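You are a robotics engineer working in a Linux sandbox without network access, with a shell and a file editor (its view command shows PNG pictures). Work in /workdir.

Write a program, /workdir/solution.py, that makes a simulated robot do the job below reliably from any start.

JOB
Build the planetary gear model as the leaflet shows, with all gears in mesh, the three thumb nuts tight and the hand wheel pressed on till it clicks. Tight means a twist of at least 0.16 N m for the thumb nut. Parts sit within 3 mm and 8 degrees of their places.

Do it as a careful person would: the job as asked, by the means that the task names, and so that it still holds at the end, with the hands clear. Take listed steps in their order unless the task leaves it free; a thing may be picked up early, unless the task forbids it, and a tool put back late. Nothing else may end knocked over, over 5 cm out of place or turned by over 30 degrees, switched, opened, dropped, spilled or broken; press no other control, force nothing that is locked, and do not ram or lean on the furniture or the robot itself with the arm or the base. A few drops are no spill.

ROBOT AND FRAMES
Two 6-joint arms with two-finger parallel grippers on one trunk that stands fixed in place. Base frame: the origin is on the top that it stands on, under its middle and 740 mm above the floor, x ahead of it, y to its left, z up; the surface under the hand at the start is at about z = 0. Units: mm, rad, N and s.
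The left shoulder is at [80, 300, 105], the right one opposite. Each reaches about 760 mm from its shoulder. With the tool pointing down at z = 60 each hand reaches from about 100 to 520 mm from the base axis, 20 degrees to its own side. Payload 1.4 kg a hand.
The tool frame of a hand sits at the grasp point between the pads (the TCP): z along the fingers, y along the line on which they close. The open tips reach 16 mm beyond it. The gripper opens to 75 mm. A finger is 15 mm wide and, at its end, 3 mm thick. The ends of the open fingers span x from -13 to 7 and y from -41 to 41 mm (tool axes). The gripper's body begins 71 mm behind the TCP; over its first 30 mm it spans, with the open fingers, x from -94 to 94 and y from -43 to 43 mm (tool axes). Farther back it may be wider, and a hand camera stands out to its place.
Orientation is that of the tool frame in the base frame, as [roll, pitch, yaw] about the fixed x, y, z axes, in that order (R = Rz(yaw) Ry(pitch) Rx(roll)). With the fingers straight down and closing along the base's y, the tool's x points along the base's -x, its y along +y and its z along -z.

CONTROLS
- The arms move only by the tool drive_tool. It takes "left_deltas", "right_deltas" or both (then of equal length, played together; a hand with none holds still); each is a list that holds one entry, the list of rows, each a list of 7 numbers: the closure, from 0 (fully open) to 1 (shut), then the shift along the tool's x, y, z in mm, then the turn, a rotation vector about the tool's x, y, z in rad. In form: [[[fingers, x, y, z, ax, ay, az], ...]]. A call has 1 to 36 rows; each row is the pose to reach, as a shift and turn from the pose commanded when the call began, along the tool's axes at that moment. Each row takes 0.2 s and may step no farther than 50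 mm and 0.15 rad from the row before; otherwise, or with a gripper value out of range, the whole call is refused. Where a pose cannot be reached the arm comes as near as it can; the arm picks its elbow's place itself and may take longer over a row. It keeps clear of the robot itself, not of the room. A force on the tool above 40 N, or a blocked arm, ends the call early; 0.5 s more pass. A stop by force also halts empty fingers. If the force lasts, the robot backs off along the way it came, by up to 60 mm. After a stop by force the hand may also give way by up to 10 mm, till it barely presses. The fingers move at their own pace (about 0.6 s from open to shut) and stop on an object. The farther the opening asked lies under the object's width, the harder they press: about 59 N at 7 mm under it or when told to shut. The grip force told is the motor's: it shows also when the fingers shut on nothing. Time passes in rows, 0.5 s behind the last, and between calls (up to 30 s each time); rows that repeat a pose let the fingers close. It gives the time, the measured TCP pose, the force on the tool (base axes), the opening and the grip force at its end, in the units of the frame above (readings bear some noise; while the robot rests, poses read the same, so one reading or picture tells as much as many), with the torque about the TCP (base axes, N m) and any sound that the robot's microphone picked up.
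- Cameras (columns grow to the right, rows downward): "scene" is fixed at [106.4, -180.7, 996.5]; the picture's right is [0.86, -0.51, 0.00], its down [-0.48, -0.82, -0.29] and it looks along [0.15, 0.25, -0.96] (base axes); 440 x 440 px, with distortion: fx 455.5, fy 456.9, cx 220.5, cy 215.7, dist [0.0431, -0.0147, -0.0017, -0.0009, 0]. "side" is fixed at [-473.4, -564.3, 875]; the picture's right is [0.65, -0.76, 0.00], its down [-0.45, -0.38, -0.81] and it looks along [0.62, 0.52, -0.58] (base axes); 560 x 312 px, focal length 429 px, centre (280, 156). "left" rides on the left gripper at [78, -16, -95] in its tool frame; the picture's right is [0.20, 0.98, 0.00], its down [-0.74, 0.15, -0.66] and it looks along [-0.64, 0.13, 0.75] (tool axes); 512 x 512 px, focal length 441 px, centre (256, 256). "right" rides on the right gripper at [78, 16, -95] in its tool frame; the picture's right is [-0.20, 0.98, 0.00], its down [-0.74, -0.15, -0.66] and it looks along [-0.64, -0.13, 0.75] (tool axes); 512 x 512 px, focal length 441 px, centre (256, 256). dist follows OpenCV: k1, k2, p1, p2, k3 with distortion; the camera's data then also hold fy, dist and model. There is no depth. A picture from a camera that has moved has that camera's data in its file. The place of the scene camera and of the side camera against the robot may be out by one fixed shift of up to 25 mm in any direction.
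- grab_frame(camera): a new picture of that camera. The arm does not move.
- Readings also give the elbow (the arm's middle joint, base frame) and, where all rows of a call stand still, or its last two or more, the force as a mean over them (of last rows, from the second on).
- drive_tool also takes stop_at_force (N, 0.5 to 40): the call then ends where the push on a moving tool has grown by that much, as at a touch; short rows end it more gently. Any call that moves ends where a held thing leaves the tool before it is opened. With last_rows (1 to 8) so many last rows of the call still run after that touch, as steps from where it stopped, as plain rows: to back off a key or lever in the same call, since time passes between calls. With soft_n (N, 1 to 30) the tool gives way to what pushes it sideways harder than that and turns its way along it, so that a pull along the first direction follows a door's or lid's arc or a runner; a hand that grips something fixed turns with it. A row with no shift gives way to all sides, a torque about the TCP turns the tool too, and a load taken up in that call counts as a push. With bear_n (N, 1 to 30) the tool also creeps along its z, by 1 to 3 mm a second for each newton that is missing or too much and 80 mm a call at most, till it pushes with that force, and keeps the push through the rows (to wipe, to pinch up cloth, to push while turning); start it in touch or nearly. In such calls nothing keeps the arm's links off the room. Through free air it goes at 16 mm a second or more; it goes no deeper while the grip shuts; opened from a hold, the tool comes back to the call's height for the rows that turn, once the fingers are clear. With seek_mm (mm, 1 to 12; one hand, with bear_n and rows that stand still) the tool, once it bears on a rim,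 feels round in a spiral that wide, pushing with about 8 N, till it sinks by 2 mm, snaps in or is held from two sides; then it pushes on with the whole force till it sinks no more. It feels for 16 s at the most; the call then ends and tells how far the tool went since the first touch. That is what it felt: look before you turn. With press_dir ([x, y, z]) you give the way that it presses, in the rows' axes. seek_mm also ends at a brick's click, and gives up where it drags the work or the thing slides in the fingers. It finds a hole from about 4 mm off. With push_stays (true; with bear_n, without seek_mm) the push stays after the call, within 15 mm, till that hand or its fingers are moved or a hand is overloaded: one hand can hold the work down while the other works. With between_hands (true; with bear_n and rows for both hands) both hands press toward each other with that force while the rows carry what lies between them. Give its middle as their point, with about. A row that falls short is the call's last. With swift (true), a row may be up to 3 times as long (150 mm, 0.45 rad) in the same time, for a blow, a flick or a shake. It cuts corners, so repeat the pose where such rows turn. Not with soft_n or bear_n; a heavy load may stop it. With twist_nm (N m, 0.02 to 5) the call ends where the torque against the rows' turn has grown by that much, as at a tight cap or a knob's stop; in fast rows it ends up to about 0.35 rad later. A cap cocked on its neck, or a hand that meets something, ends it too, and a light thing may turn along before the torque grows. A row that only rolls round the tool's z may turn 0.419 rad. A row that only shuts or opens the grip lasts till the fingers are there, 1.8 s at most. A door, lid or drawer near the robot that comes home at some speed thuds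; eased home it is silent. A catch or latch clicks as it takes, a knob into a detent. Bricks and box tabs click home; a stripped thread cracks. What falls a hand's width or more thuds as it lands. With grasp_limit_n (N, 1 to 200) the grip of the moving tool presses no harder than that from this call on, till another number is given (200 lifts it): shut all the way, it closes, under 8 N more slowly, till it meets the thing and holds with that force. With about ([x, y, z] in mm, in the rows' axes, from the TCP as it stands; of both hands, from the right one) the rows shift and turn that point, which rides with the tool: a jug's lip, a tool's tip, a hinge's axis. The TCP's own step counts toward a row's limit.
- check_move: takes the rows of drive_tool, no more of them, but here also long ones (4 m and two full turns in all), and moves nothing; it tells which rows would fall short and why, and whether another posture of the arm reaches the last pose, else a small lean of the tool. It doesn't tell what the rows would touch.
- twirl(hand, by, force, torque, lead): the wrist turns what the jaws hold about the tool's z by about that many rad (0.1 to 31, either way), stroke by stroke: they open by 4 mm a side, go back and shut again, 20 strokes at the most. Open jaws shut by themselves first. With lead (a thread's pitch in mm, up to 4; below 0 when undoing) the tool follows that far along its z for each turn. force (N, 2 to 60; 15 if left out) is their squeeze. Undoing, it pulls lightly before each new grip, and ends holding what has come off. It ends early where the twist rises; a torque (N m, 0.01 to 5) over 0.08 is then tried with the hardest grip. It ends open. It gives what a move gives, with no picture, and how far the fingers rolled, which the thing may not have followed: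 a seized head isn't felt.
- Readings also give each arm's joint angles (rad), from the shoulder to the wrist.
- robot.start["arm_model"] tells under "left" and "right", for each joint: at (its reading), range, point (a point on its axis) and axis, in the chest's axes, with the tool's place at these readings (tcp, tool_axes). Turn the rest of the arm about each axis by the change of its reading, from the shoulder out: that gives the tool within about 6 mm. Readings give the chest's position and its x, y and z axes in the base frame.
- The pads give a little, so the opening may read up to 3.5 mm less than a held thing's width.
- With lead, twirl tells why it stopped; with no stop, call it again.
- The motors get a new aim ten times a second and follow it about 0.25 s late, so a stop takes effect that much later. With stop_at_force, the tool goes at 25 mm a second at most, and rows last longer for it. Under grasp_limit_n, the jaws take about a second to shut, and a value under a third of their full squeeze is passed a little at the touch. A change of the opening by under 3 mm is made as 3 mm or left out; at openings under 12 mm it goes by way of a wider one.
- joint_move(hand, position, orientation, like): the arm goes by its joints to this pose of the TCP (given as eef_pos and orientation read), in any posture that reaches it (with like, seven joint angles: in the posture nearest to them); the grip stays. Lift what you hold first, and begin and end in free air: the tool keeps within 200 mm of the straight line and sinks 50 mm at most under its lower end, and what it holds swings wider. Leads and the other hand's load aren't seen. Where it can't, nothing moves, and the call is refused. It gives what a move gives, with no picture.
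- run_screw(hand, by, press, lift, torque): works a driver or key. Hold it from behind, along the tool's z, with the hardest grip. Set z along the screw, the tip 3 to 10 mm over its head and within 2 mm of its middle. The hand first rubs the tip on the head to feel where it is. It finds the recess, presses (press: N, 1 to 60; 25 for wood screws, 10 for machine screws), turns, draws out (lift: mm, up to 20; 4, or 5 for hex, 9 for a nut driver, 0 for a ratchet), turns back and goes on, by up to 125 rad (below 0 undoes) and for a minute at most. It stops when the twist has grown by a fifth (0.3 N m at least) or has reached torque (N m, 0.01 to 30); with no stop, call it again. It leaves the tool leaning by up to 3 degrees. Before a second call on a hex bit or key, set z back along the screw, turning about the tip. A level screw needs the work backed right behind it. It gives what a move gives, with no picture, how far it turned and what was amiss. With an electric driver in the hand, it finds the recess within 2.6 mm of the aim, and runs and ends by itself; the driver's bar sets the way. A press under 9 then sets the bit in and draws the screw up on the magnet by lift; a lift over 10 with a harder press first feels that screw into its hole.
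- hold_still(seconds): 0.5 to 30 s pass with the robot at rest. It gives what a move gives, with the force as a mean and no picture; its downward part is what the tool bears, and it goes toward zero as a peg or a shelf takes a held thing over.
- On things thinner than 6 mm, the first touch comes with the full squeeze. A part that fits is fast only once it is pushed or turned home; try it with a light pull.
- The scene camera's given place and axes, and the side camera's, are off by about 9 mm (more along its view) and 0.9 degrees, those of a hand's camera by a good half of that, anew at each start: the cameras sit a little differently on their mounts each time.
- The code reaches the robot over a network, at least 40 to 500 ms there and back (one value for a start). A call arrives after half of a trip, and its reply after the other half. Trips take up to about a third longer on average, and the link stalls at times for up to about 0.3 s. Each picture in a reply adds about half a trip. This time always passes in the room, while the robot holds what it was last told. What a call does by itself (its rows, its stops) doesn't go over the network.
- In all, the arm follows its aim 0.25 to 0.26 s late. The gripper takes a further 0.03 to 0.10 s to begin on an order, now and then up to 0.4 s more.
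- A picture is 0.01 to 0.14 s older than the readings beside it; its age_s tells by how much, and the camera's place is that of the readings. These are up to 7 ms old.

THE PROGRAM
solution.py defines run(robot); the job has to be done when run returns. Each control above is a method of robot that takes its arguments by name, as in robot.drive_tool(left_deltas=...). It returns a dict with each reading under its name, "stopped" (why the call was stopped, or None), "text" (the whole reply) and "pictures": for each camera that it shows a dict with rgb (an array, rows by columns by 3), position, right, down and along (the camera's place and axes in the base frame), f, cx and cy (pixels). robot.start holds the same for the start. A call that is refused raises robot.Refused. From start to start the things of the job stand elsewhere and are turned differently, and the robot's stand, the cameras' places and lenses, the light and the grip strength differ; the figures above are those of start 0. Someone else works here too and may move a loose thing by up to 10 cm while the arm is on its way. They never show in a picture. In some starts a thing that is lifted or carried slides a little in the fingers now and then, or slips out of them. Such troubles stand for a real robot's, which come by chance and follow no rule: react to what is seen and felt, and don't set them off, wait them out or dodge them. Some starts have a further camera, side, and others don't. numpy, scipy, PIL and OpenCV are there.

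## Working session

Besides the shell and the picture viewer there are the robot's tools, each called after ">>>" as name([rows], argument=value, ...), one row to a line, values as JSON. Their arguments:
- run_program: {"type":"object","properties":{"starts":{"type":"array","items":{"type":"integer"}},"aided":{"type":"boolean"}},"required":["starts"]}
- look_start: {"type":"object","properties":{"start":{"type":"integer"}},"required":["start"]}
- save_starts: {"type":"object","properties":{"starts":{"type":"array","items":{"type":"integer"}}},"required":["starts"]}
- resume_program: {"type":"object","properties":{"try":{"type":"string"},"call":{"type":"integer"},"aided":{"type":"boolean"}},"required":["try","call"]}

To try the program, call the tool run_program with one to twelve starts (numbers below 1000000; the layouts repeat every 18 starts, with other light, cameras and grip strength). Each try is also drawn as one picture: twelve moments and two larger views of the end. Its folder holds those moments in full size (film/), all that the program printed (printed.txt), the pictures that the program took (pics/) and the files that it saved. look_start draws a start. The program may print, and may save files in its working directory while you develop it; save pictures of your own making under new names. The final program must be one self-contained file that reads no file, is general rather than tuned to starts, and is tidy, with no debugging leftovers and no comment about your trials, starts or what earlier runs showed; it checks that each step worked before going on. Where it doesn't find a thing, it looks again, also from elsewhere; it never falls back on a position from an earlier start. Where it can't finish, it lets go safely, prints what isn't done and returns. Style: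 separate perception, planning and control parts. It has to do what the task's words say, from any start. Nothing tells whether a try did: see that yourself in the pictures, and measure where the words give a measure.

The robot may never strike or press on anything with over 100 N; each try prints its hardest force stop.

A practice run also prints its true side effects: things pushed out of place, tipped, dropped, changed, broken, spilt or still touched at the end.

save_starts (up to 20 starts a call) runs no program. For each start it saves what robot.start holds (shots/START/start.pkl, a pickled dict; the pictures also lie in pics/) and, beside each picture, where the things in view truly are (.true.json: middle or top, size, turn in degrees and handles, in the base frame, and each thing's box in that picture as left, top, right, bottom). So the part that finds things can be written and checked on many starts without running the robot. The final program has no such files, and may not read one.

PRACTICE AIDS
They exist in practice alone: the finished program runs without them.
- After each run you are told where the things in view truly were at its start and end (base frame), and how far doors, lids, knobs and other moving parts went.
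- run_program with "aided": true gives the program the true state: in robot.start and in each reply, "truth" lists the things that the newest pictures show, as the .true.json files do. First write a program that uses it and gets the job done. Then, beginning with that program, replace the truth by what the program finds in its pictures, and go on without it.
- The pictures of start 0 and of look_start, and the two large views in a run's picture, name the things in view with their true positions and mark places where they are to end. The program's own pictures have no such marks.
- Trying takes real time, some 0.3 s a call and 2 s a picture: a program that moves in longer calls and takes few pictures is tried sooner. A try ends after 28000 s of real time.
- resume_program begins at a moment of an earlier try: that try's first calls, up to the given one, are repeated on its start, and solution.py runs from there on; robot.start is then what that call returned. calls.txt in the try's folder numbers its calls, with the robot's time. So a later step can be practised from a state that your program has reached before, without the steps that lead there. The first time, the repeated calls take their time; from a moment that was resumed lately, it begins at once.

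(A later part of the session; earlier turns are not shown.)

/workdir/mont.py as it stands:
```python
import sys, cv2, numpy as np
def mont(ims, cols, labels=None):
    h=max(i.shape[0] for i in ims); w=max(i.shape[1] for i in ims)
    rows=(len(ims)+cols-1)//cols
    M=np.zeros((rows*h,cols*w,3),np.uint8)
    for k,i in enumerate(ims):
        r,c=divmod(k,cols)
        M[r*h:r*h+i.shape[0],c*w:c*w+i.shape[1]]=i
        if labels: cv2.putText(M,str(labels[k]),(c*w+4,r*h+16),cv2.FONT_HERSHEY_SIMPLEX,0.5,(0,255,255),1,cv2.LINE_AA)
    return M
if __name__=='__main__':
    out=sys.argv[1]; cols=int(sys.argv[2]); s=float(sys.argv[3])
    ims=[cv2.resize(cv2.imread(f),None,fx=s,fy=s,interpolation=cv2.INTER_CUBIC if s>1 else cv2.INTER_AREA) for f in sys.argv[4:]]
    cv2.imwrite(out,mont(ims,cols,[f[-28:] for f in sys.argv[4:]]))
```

View /workdir/view/a.png

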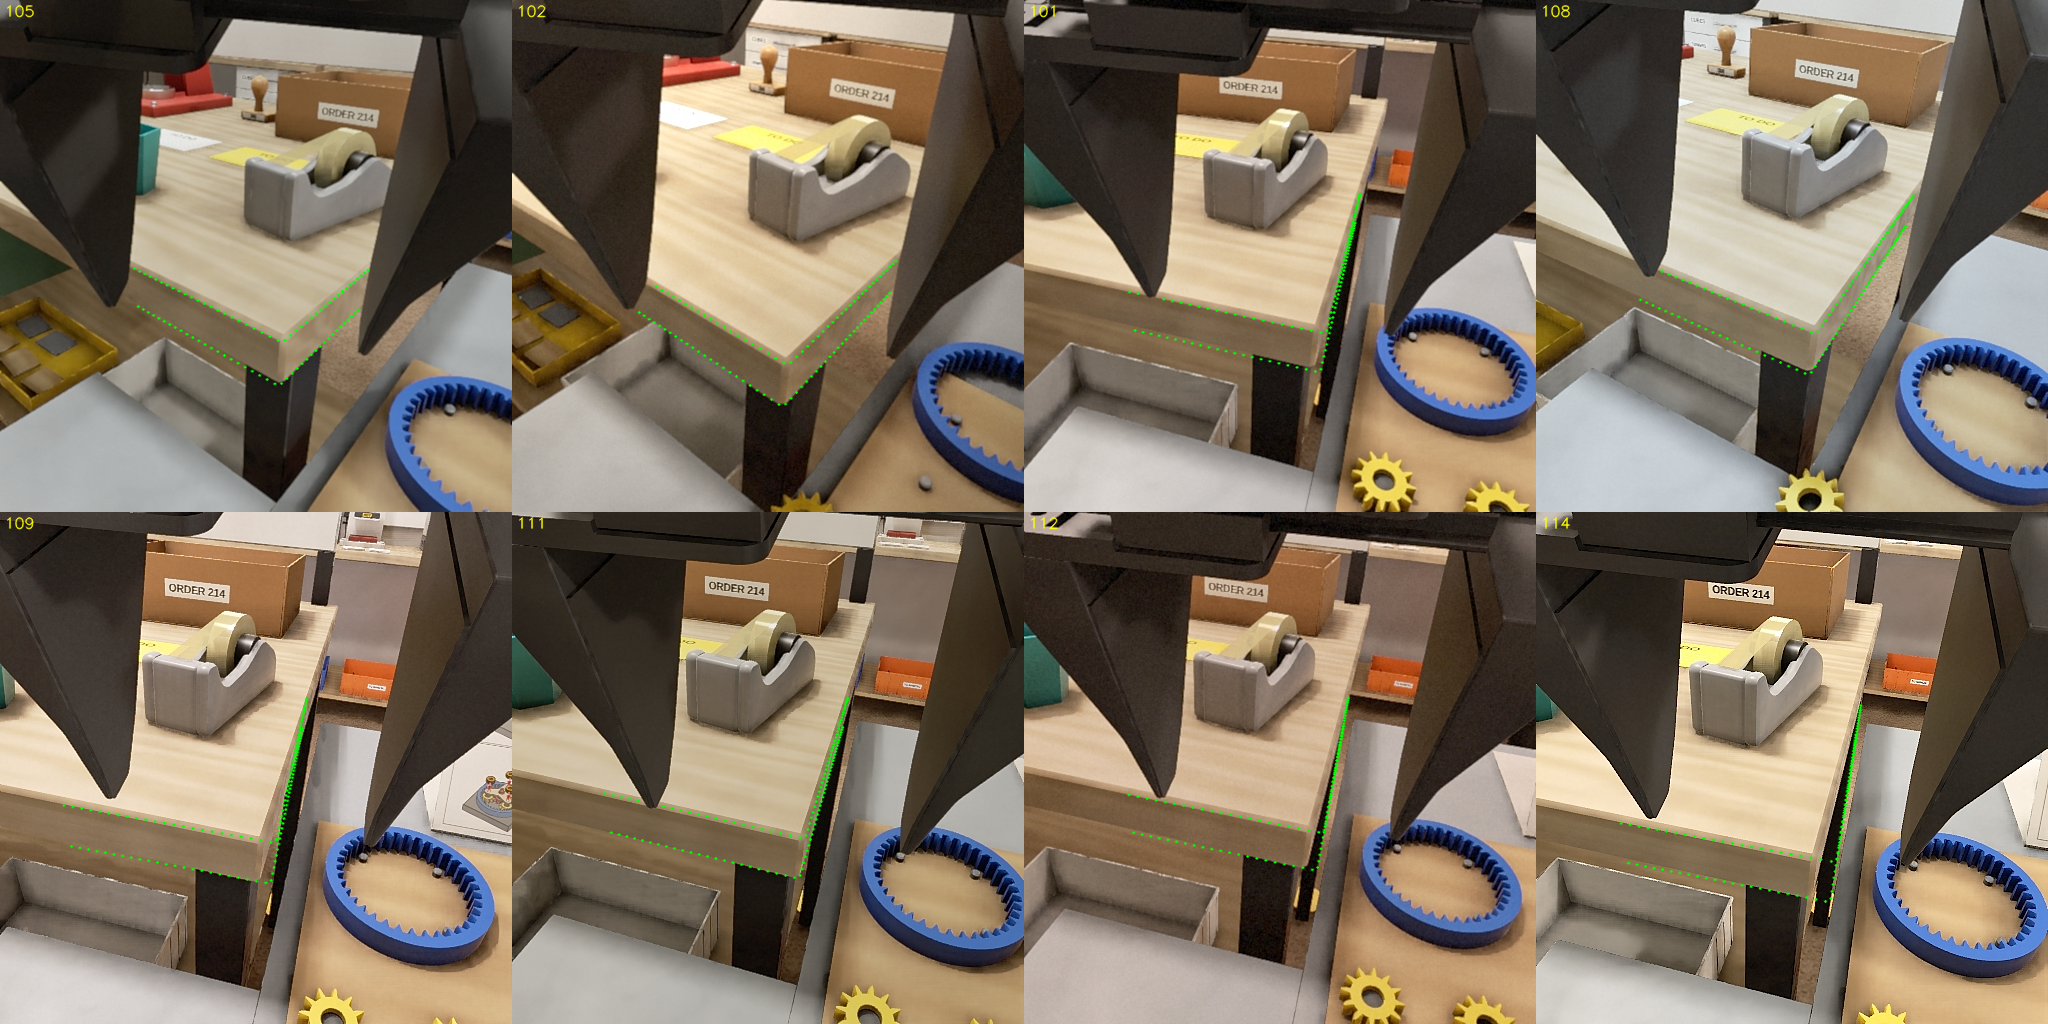

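```bash
cd /workdir && ls && wc -l src/*.py && cat src/45*.py
```

```text
__pycache__
an1.py
an2.py
base0.py
build.py
c1.py
case.py
chk.pkl
chk2.pkl
conv.py
core.py
crop.py
d1.py
d2.py
d3.py
det.pkl
dev.py
devlib.py
dv.py
e.py
ed.py
err0.py
exp.py
fing.pkl
fing0.py
fing1.py
fit1.py
geo0.py
geo1.py
hooks.py
kin0.py
lg.sh
lint.py
m1.py
m2.py
mode.txt
mont.py
mot.pkl
o.txt
o1.py
o10.py
o11.py
o12.py
o13.py
o14.py
o15.py
o16.py
o17.py
o18.py
o19.py
o2.py
o20.py
o21.py
o22.py
o23.py
o3.py
o4.py
o5.py
o6.py
o7.py
o8.py
o9.py
obs.pkl
off.py
old
ov.py
ovc.py
p1.pkl
pics
r1.txt
r2.txt
reg.py
resume.txt
runs
sc1.py
self_all.pkl
selfp.npy
shots
solution.py
src
start0
sun.pkl
sv.py
t1.py
t2.py
t3.py
t4.py
t5.py
t6.py
t7.py
t8.py
t9.py
tri.py
truth.py
view
vis0.py
    14 src/00_head.py
   178 src/10_geometry.py
   353 src/20_shapes.py
   450 src/30_vision.py
   224 src/40_map.py
   334 src/45_scene.py
   340 src/50_plan.py
   278 src/60_hand.py
   169 src/70_survey.py
   408 src/80_job.py
  2748 total

def trust(thing):
    """The evidence that a part is where the map has it."""
    return sum(max(score - 0.5, -0.12) for score in thing.scores.values())


class Floor:
    """What the table top looks like from above: bare, covered by a wooden board, or neither."""
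    ORIGIN, GRAIN, SIZE = np.array([-60.0, -700.0]), 3.0, (240, 480)

    def __init__(self):
        self.votes = np.zeros((3, *self.SIZE), np.float32)
        self.points = np.dstack([*np.indices(self.SIZE) * self.GRAIN + self.ORIGIN[:, None, None], np.full(self.SIZE, 4.0)])

    def add(self, view):
        points = apply(inverse(view.camera), self.points)
        uv = view.picture.project(points)
        weight = view.picture.shows(uv) * (points[..., 2] > 20) * ramp(norm(points, axis=2), 450, 200) ** 2
        r, g, b = np.moveaxis(sample(view.picture.image, uv), 2, 0) + 1
        wood = (b / r < 0.7) & (g / r < 0.9) & (g / r > 0.55) & (r > 35)
        bare = (np.abs(b / r - 1) < 0.22) & (np.abs(g / r - 1) < 0.14) & (r > 45)
        self.votes += weight * np.array([bare, wood, ~(wood | bare)])

    def at(self, grid, points):
        cells = np.clip(np.round((np.asarray(points)[..., :2] - self.ORIGIN) / self.GRAIN).astype(int), 0, np.array(self.SIZE) - 1)
        return grid[cells[..., 0], cells[..., 1]]

    def heights(self):
        wood = np.uint8(self.votes[1] > self.votes[0])
        wood = cv2.morphologyEx(cv2.morphologyEx(wood, cv2.MORPH_OPEN, np.ones((3, 3))), cv2.MORPH_CLOSE, np.ones((13, 13)))
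        return 6.0 * cv2.morphologyEx(wood, cv2.MORPH_OPEN, np.ones((17, 17)))

    def coverage(self):
        return cv2.blur(np.minimum(self.votes.sum(0), 1), (41, 41))

    def room(self):
        """The distance from each cell to the nearest one that is not bare table."""
        bare = np.uint8(self.votes[0] > self.votes[1] + self.votes[2])
        return self.GRAIN * cv2.distanceTransform(cv2.morphologyEx(bare, cv2.MORPH_CLOSE, np.ones((2, 2))), cv2.DIST_L2, 3)


class Room:
    """What stands round the work: the bench to its left, the leaflet behind it, the wall to its right."""

    def __init__(self):
        self.middle = self.bench = None
        self.doubt = 16.0       # how far the bench may be from where it is taken to be

    def place(self, base):
        self.middle, self.bench = base[:2], shift(base[0], base[1] + 410, Bench.top)

    def find_bench(self, view):
        """Measures where the bench stands. Tells whether the view shows it."""
        fit = fit_shape(view.picture, Bench(), inverse(view.camera) @ self.bench, np.diag([14, 12, 2, 0.005, 0.005, 0.03]) ** 2)
        if fit.seen < 0.5 or fit.score < 0.3:
            return False
        self.bench, self.doubt = view.camera @ fit.pose, 4.0
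        return True

    def gap(self, balls):
        """How far these balls keep from all this."""
        if self.middle is None:
            return np.inf
        x, y, z = (apply(inverse(self.bench), balls[:, :3]) + (self.doubt, self.doubt, 0)).T
        bench, upon_bench = beyond(-x, -y, z), beyond(55 - x, 30 - y, z - 120)
        x, y, z = (balls[:, :3] - (*self.middle, 0)).T
        leaflet_stand = beyond(0.9 * (185 + 0.5 * z - x), np.abs(y) - 250, z - 290)
        return (np.min([bench, upon_bench, leaflet_stand, y + 630], 0) - balls[:, 3]).min()

    def overlap(self, point, radius):
        """How far a circle round a point has to move to the right to be clear of the bench."""
        if self.middle is None:
            return 0.0
        x, y, _ = apply(inverse(self.bench), point) + self.doubt
        return max(0.0, y + np.sqrt(radius ** 2 - min(x, 0) ** 2)) if x > -radius else 0.0


class Scene:
    """Keeps track of the base and of the loose parts through the views of both hands."""

    def __init__(self, arms):
        self.map, self.floor, self.room = Map(arms), Floor(), Room()
        self.model, self.base = Base(), None
        self.greys = {}         # for each calibrated arm, the colours in which its camera saw the slate
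        self.misses = []        # places at which a part could not be taken
        self.dim = []           # places at which a part shows only faintly

    @property
    def parts(self):
        return [thing for thing in self.map.things if thing is not self.base]

    def bodies(self, but=None):
        """Everything known to stand about, as (shape, pose)."""
        return [(t.shape, t.pose) for t in self.map.things if t is not but and (t is self.base or trust(t) > 0)]

    def in_front(self, view, but=None, extra=()):
        """The bodies near a view's line of sight, in the camera's frame."""
        back = inverse(view.camera)
        bodies = [(shape, back @ T) for shape, T in [*self.bodies(but), *extra]]
        return [(shape, T) for shape, T in bodies if T[2, 3] > 0 and (np.abs(T[:2, 3]) < 0.6 * T[2, 3] + 1.5 * shape.radius).all()]

    def track(self, view, thing, extra=(), least=0.6):
        """Fits a known thing where it should be in a view. None if it is not in sight."""
        T = inverse(view.camera) @ thing.pose
        if norm(T[:3, 3]) > min(600 if thing is self.base else 430, (view.camera[2, 3] - thing.position[2]) / 0.3):
            return None
        others = self.in_front(view, thing, extra)
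        if view.picture.visible(thing.shape, T, others)[1] < least:
            return None
        slack = (0.5, 0.5, 0.5, 0, 0, 0) if thing is self.base else (1.5, 1.5, 1.5, 0.01, 0.01, 0.01)
        fit = fit_shape(view.picture, thing.shape, T, 4 * self.map.doubt(view, thing) + np.diag(slack) ** 2, others)
        fit.score += 0.15 * any(norm(apply(thing.pose, thing.shape.middle) - place) < 8 for place in self.dim)
        return fit

    def observe(self, view, extra=(), parts=None, shaded=None):
        """Refines the map with what a view shows of the base and of these parts (of all, if none are named).

        `shaded` is a part right under the hand, of which fainter edges will do."""
        if view not in self.map.views:
            self.map.views.append(view)
        if view.arm not in self.greys and not self.calibrate(view):
            return
        for group in ([self.base], self.parts if parts is None else parts):
            for thing in (t for t in group if t not in view.fits):
                fit = self.track(view, thing, extra, 0.2 if thing is self.base else 0.35 if thing.shape.radius > 40 else 0.6)
                if fit:
                    thing.scores[view.number] = fit.score
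                    if fit.score > (0.35 if thing in (self.base, shaded) else 0.48):
                        view.fits[thing] = fit
            self.map.solve(1)
        if self.base in view.fits and not self.model.mounted:
            self.balance(view)

    def calibrate(self, view):
        """Ties an arm to the map by a first sight of the base."""
        fit = find_base(view.picture, view.camera, self.model, loose=True)
        if fit:
            self.base = self.base or self.map.add(self.model, view.camera @ fit.pose)
            view.fits[self.base], self.greys[view.arm] = fit, []
            self.map.solve(4)
            self.room.place(self.base.position)
        return fit is not None

    def refind_base(self, view, extra=(), anywhere=False):
        """Looks for a base that has been moved: close by, or anywhere in the view. Tells whether it is found."""
        others = self.in_front(view, self.base, extra)
        spread = (8, 8, 1, 0.005, 0.005, 0.08)
        fit = fit_shape(view.picture, self.model, inverse(view.camera) @ self.base.pose, np.diag(spread) ** 2, others)
        if fit.score < 0.38 and anywhere:
            fit = find_base(view.picture, view.camera, self.model, False, others) or fit
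        if fit.score < 0.38 or fit.seen < 0.2:
            return False
        view.fits[self.renew(self.base, spread, view.camera @ fit.pose)] = fit
        self.map.views += [view] * (view not in self.map.views)
        self.map.solve(2)
        return True

    def balance(self, view):
        uv = view.picture.project(apply(view.fits[self.base].pose, arc(58, 0, 10)[:, :3]))
        uv = uv[view.picture.shows(uv)]
        if len(uv) > 15:
            grey = np.median(sample(view.picture.rgb, uv[None])[0], 0) + 1.0
            self.greys[view.arm].append(grey / grey.mean())
            view.arm.balance = 1 / np.median(self.greys[view.arm], 0)

    def explore(self, view, shapes, raised=0.0, tumbled=False):
        """Adds the parts of these shapes that a view shows and the map lacks: on the table, or raised on the base."""
        def wanted(shape, T):
            known = any(t.shape is shape and norm(t.position[:2] - T[:2, 3]) < 1.5 * shape.radius for t in self.parts)
            supported = not raised or norm(T[:2, 3] - self.base.position[:2]) < 100
            resting = -10 < shape.lowest(T) - raised < 32 and (tumbled or tilt_of(T) < 0.8)
            on_robot = norm(T[:2, 3]) < 50 or any((np.abs(T[:2, 3] - arm.linkage.foot[:2]) < (30, 100)).all() for arm in self.map.arms)
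            free = -50 < T[0, 3] < 600 and not on_robot and self.room.gap(np.array([(*T[:3, 3], 0)])) > -self.room.doubt
            mounted = any(s is shape and norm((self.base.pose @ seat - T)[:2, 3]) < shape.radius for s, seat in self.model.mounted)
            return not known and supported and resting and free and not mounted

        for shape, fit in detect(view.picture, view.camera, shapes, wanted, self.in_front(view), raised, tumbled):
            thing = self.map.add(shape, view.camera @ fit.pose, (10, 10, 10, 0.2, 0.2, 0.2))
            thing.scores[view.number], view.fits[thing] = fit.score, fit
        self.map.solve(2)

    def reorient(self, thing, views):
        """Tries a part in all the ways it can lie against these views together, and enters it anew if another is better."""
        shape, middle = thing.shape, apply(thing.pose, thing.shape.middle)
        sights = [(view.picture, inverse(view.camera), self.in_front(view, thing)) for view in views]

        def merit(T):
            return sum(picture.slide(shape, back @ T, 3, others)[0] for picture, back, others in sights)

        turned_over = [thing.pose[:3, :3] @ rx(PI)] * (shape.tumble == PI)
        best = max((shape.centred(R, middle) for R in shape.orientations() + turned_over), key=merit)
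        if len(views) > 1 and merit(best) > merit(thing.pose):
            self.discard(thing)
            self.map.add(shape, best, (2, 2, 2, 0.07, 0.07, 0.07))

    def hiding_places(self, views, shape):
        """Clusters of free points on and round the base that have a shape's colour in all views that show them, with these sights."""
        tints = [cv2.GaussianBlur(np.float32(side_colour(shape)(view.picture.image)), (0, 0), 5) for view in views]
        for cell in np.mgrid[-120:121:16, -120:121:16, -13:36:16].reshape(3, -1).T:
            local = cell + np.mgrid[-7:8:2, -7:8:2, -7:8:2].reshape(3, -1).T
            slate = beyond(*(np.abs(local[:, :2]) - Base.radius).T, local[:, 2])
            points, sights = apply(self.base.pose, local), []
            free = np.minimum(slate, to_tubes(local, self.model.tubes()).min(0)) > 4
            for view, tint in zip(views, tints):
                back, eye = inverse(view.camera), apply(inverse(self.base.pose), view.camera[:3, 3])
                uv = view.picture.project(apply(back, points))
                shown = free & view.picture.shows(uv)
                if shown.any():
                    shown &= ~self.model.hides(local, eye, 0)
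                    free &= ~shown | (sample(tint, uv[None]).ravel() > 0.8)
                    sights.append((view.picture, back, shown))
            free &= sum(shown for *_, shown in sights) >= 3
            if free.any():
                yield points[free], [(picture, back, shown[free]) for picture, back, shown in sights if shown[free].any()]

    def comb(self, views, shape):
        """Enters the likeliest part of a shape on or beside the base that these views show only when taken together."""
        starts = sorted((fit_jointly(sights, shape, points) for points, sights in self.hiding_places(views, shape)),
                        key=lambda start: -start[0])
        tried, best = [], (0.0, None)
        for _, T in starts:
            middle = apply(T, shape.middle)
            if len(tried) < 8 and all(norm(middle[:2] - place[:2]) > 9 for place in tried + self.misses):
                tried.append(middle)
                self.dim.append(middle)
                thing = self.map.add(shape, T, (2, 2, 2, 0.15, 0.15, 0.15))
                for view in views:
                    self.observe(view, parts=[thing])
                best = max(best, (trust(thing) * (len(thing.scores) > 2), thing.pose), key=lambda item: item[0])
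                self.discard(thing)
                self.dim.pop()
        if best[1] is not None:
            self.dim.append(apply(best[1], shape.middle))
            self.map.add(shape, best[1], (2, 2, 2, 0.1, 0.1, 0.1))

    def note_part(self, shape, T):
        """Enters a part that a hand has left at T."""
        self.map.add(shape, T, (2, 2, 1, 0.01, 0.01, 0.03)).scores[None] = 1.5
        self.map.solve(1)

    def missed(self, thing):
        """How often a hand has failed to take a part at this place."""
        return sum(norm(place[:2] - thing.position[:2]) < 8 for place in self.misses)

    def discard(self, thing):
        for view in self.map.views:
            view.fits.pop(thing, None)
        self.map.remove(thing)

    def weed(self):
        """Checks all parts against all open views, and drops those that these do not bear out."""
        for _ in range(2):
            for view in self.map.views:
                self.observe(view)
                view.picture.forget()
            kept = []
            for thing in sorted(self.parts, key=trust, reverse=True):
                clash = any(max(t.shape.radius, thing.shape.radius) < 25 and norm(t.position - thing.position)
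                            < 0.8 * (t.shape.radius + thing.shape.radius) for t in kept)
                if trust(thing) > 0 and not clash:
                    kept.append(thing)
                else:
                    self.discard(thing)

    def settle(self):
        """Notes what the open views show of the table top, and closes them."""
        for view in self.map.views:
            if view.arm in self.greys:
                self.floor.add(view)
                view.picture.forget()
        self.map.fold()

    def renew(self, thing, spread, T=None):
        """Allows for a thing having been moved by about this much, or to T. Gives its new entry in the map."""
        new = self.map.add(thing.shape, thing.pose if T is None else T, spread)
        new.scores = dict(thing.scores)
        self.base = new if thing is self.base else self.base
        self.map.remove(thing)
        return new

    def fit_held(self, view, load):
        """Measures how a part lies in the fingers; it may have slid since it was taken."""
        back, others = inverse(view.arm.mount), self.in_front(view)
        others = [(shape, T) for shape, T in others if shape is self.model]
        to_part = adjoint(pose(load.expected[:3, :3].T))
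        firm, slid = (to_part @ np.diag(s) ** 2 @ to_part.T for s in ((0.8, 0.5, 0.7, 0.008, 0.02, 0.05), (4, 1, 4, 0.03, 0.15, 0.15)))
        fit = fit_shape(view.picture, load.shape, back @ load.expected, firm, others, shaded=True)
        other = fit_shape(view.picture, load.shape, back @ load.pose, slid, others, shaded=True)
        if other.score > fit.score + 0.05 + 0.3 * tilt_of(inverse(fit.pose) @ other.pose):
            fit, load.expected = other, view.arm.mount @ other.pose
        if fit.score > 0.28:
            load.pose = view.arm.mount @ fit.pose
        return fit

    def fit_mounted(self, view, shape, seat, extra=(), turn=0.02, lift=1.0):
        """Fits a part near a seat on the base. Gives its pose in the base's frame, and the fit."""
        rest = Base()
        rest.mounted = [(s, T) for s, T in self.model.mounted if s is not shape or norm(T[:3, 3] - seat[:3, 3]) > 1]
        base = inverse(view.camera) @ self.base.pose
        others = [(rest, base)] + [(s, inverse(view.camera) @ T) for s, T in extra]
        doubt = np.diag([0.6, 0.6, lift, 0.02 * lift, 0.02 * lift, turn]) ** 2
        fit = fit_shape(view.picture, shape, base @ seat, doubt, others, shaded=True)
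        return inverse(base) @ fit.pose, fit

    def find_on_pin(self, view, shape, seat, top):
        """The pose, in the base's frame, of a part that is on its pin at any height up to `top`. None if it is not seen."""
        best, least = None, 0.36
        for z in np.arange(0, top - seat[2, 3] + 2, 3):
            T, fit = self.fit_mounted(view, shape, shift(z=z) @ seat, turn=0.15, lift=1.5)
            if fit.score > least and fit.seen > 0.25:
                best, least = pose(rz(yaw_of(T)), (*seat[:2, 3], T[2, 3])), fit.score + 0.06 * (z == 0)
        return best

    def fit_gears(self, view, extra=()):
        """Measures how the mounted gears are turned. Gives the seats of those in view, each with whether its gear is on it."""
        seats = []
        for k, (shape, T) in enumerate(self.model.mounted):
            if shape in (SUN, PLANET):
                found, fit = self.fit_mounted(view, shape, T, extra, turn=0.15, lift=0.3)
                if fit.score > 0.4 and fit.seen > 0.2:
                    self.model.mounted[k] = shape, pose(rz(yaw_of(found)), T[:3, 3])
                if fit.seen > 0.35 and shape is PLANET:
                    seats.append((k, fit.score > 0.28 and found[2, 3] < T[2, 3] + 1.3))
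        return seats


@dataclass
class Load:
    """A part in a hand: its pose in the tool's frame as measured, and as the grasp lets one expect."""
    shape: Shape
    pose: np.ndarray
    expected: np.ndarray
    width: float
```

```bash
cd /workdir && cat src/70*.py && cat o23.py
```

```text
# ======================================================================
# Control: looking for things
# ======================================================================

class Scout:
    """Moves the hand cameras about to calibrate the arms and to find the parts."""

    FIND = ((200, 25), (200, 55), (300, 45), (300, 20), (120, 60), (200, 0), (330, 60), (260, 70), (330, 75))
    BASE_VIEWS = ((0, 0, 0, 90), (1.0, 0, 0, 90), (-1.0, 0, 0, 90), (-0.5, 0.3, 0.3, 130), (0.5, 0.3, -0.3, 130), (0, 0.35, 0, 170))
    SWEEP = ((340, 50), (340, 25), (340, 0), (320, -20), (220, -35), (220, 0), (220, 72), (120, 105), (120, 55), (120, 5), (120, -45))
    SPOTS = [np.array([x, y, 0.0]) for x in (110, 250, 390) for y in range(-520, 640, 145)]

    def __init__(self, scene, hands, steps):
        self.scene, self.hands, self.steps = scene, hands, steps
        self.swept = []         # the hands that have looked over their side of the table

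    def call(self, hand):
        """Has the other hand make room for this one."""
        for other in self.hands:
            if other is not hand:
                other.park()

    def nearest(self, point):
        hand = min(self.hands, key=lambda h: norm(point[:2] - h.linkage.foot[:2]))
        self.call(hand)
        return hand

    def needed(self, shape):
        return sum(step.shape is shape and step.placed is None for step in self.steps)

    def lacking(self):
        found = [t.shape for t in self.scene.parts if trust(t) > 0.25 and self.scene.missed(t) < 2]
        return {shape for shape in LOOKS if found.count(shape) < self.needed(shape)}

    def look(self, hand, parts=None, shaded=None):
        """Takes a picture and brings the map up to date with it."""
        view = hand.view()
        self.scene.observe(view, hand.carried(view), parts, shaded)
        hand.jitter = view.jitter
        return view

    def watch(self, hand):
        """Takes a picture in which the base should be seen where it is believed to be."""
        view, scene = self.look(hand, []), self.scene
        score = scene.base.scores.get(view.number, 1.0)
        if scene.base not in view.fits and score < 0.35 and not scene.refind_base(view, hand.carried(view)) and score < 0.2:
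            raise Trouble("the base is not where it was")
        hand.jitter = view.jitter
        return view

    def visit(self, hand, T):
        """Looks from a pose, if the hand can go there."""
        if T is None or not hand.can_go(T):
            return None
        hand.travel(T, within=np.inf)
        view = self.look(hand)
        view.picture.forget()
        return view

    def measure_camera(self, hand):
        """Measures the camera's place on the hand from the fingers, seen against several backgrounds."""
        pictures = []
        for reach, angle in ((220, 10), (140, 40), (140, 5), (200, 25)):
            hand.travel(hand.post(reach, angle), within=np.inf)
            pictures.append(Picture(hand.frame()))
        hand.arm.seen_mount = measure_mount(pictures, hand.side, hand.opening)
        hand.arm.set(hand.arm.x)

    def calibrate(self, hand):
        """Measures an arm's errors from views of the base. Tells whether it has found the base."""
        scene = self.scene
        self.call(hand)
        if not any(view.arm is hand.arm for view in scene.map.views):
            self.measure_camera(hand)
        places = [hand.lookout(scene.base.position, *view) for view in self.BASE_VIEWS] if scene.base else []
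        for T in places + [hand.post(*place) for place in self.FIND]:
            if hand.arm not in scene.greys:
                self.visit(hand, T)
        for view in self.BASE_VIEWS if hand.arm in scene.greys else ():
            self.visit(hand, hand.lookout(scene.base.position, *view))
        return hand.arm in scene.greys

    def measure_bench(self, hand):
        room = self.scene.room
        room.place(self.scene.base.position)
        for turn in (-0.5, 0.3, -0.2, 0.6):
            view = self.visit(hand, hand.lookout(room.bench[:3, 3] - 25 * UP, turn, 0.3, distance=140))
            if view and room.find_bench(view):
                return

    def sweep(self, hand):
        if hand.side == "left":
            self.measure_bench(hand)
        for reach, angle in self.SWEEP:
            self.visit(hand, next(filter(hand.can_go, (hand.post(reach + more, angle) for more in (0, 20, 40, 60))), None))
        self.swept.append(hand)

    def survey(self):
        scene = self.scene
        for hand in self.hands * 2:
            if hand not in self.swept and self.calibrate(hand):
                self.sweep(hand)
        if len(self.swept) < len(self.hands):
            raise Trouble("a hand's camera does not find the base")
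        for view in scene.map.views:
            if view.arm in scene.greys:
                view.picture.balance = view.arm.balance
                scene.observe(view)
                scene.explore(view, LOOKS)
                view.picture.forget()
        scene.weed()
        scene.settle()
        self.confirm([t for t in scene.parts if trust(t) < 0.6 or tilt_of(t.pose) > 0.3])
        self.search()

    def confirm(self, things):
        """Looks at doubtful parts from two more sides, and from a third if they may have fallen over."""
        for thing in things:
            hand = self.nearest(thing.position)
            views = [self.visit(hand, hand.lookout(thing.position, turn)) for turn in (0.7, -0.7)]
            if thing.level is None or trust(thing) < 0.3 or thing.shape.tumble == PI:
                views.append(self.visit(hand, hand.lookout(thing.position, lean=-0.15, distance=75)))
                self.scene.reorient(thing, [view for view in views if view])
        self.scene.weed()
        self.scene.settle()

    def search(self, near=None, turns=(0.0,)):
        """Looks round a point, and then all over the table, until no part is lacking."""
        scene = self.scene
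        if near is None:
            coverage = scene.floor.coverage()
            spots = sorted(self.SPOTS, key=lambda spot: scene.floor.at(coverage, spot))
        else:
            near = near * (1, 1, 0)
            spots = [near, *(near + 80 * ray(k * PI / 2) for k in range(4)), *sorted(self.SPOTS, key=lambda spot: norm(spot - near))]
        for turn, spot in itertools.product(turns, spots):
            shapes, known = self.lacking(), scene.parts
            if not shapes:
                return
            hand = self.nearest(spot)
            view = self.visit(hand, hand.lookout(spot, turn))
            if view:
                for raised in (0, 22, 40) if norm(spot - scene.base.position) < 170 else (0,):
                    scene.explore(view, shapes, raised, tumbled=True)
                self.confirm([t for t in scene.parts if t not in known])

    def comb(self, shape):
        """Looks at the base from all round for a part that is hard to see on it or in its shadow."""
        scene, views, known = self.scene, [], self.scene.parts
        for spot in apply(scene.base.pose, [60 * ray(k * PI / 2) for k in range(4)]):
            hand = self.nearest(spot)
            views += filter(None, (self.visit(hand, hand.lookout(spot, turn)) for turn in (-0.9, 0.0, 0.9)))
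        scene.comb(views, shape)
        self.confirm([t for t in scene.parts if t not in known])

    def base_views(self, hand):
        """Views of the base from one side after another. If it has been moved, it is found again."""
        found = False
        for k in range(len(self.BASE_VIEWS) + len(self.FIND)):
            wide = k - len(self.BASE_VIEWS)
            T = hand.lookout(self.scene.base.position, *self.BASE_VIEWS[k]) if wide < 0 else hand.post(*self.FIND[wide])
            view = self.visit(hand, T)
            if view and (self.scene.base in view.fits or self.scene.refind_base(view, hand.carried(view), anywhere=True)):
                found = True
                yield view
        if not found:
            raise Trouble("the base is not to be found")
from off import *
from mont import mont
ims=[];labs=[]
for s,peg in ((105,(242,471)),(102,(242,471)),(101,(306,322)),(108,(292,421)),(109,(292,321)),(111,(292,321)),(112,(292,321)),(114,(292,321))):
    run=f'044_start{s}'; n=min(int(f.split('_')[-1][:-3]) for f in glob.glob(f'runs/{run}/state_*')); job=load(run,n); sc=job.scene
    c=int([l for l in open(f'runs/{run}/log.txt') if 'BENCH' in l][0][1:3]); v=view(job,by_call(run)[c])
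    P=[t for t in sc.parts if t.shape is PLANET and norm(t.position[:2]-peg)<25]; P=P[0].position[:2] if P else sc.base.position[:2]-(286,198)+peg
    B=shift(*P+(36,125),117) if s!=101 else shift(*P+(22,125),117)
    f=fit_shape(v.picture,Bench(),inverse(v.camera)@B,np.diag([14,12,2,.005,.005,.03])**2); T=v.camera@f.pose
    print(s,'%.2f'%f.score,'rel peg',(T[:2,3]-P).round(1),'rel base',(T[:2,3]-sc.base.position[:2]).round(1),tw(T))
    ims.append(draw(v,[(Bench(),f.pose,(0,255,0))],1)); labs.append(s)
cv2.imwrite('view/a.png',mont(ims,4,labs))
```

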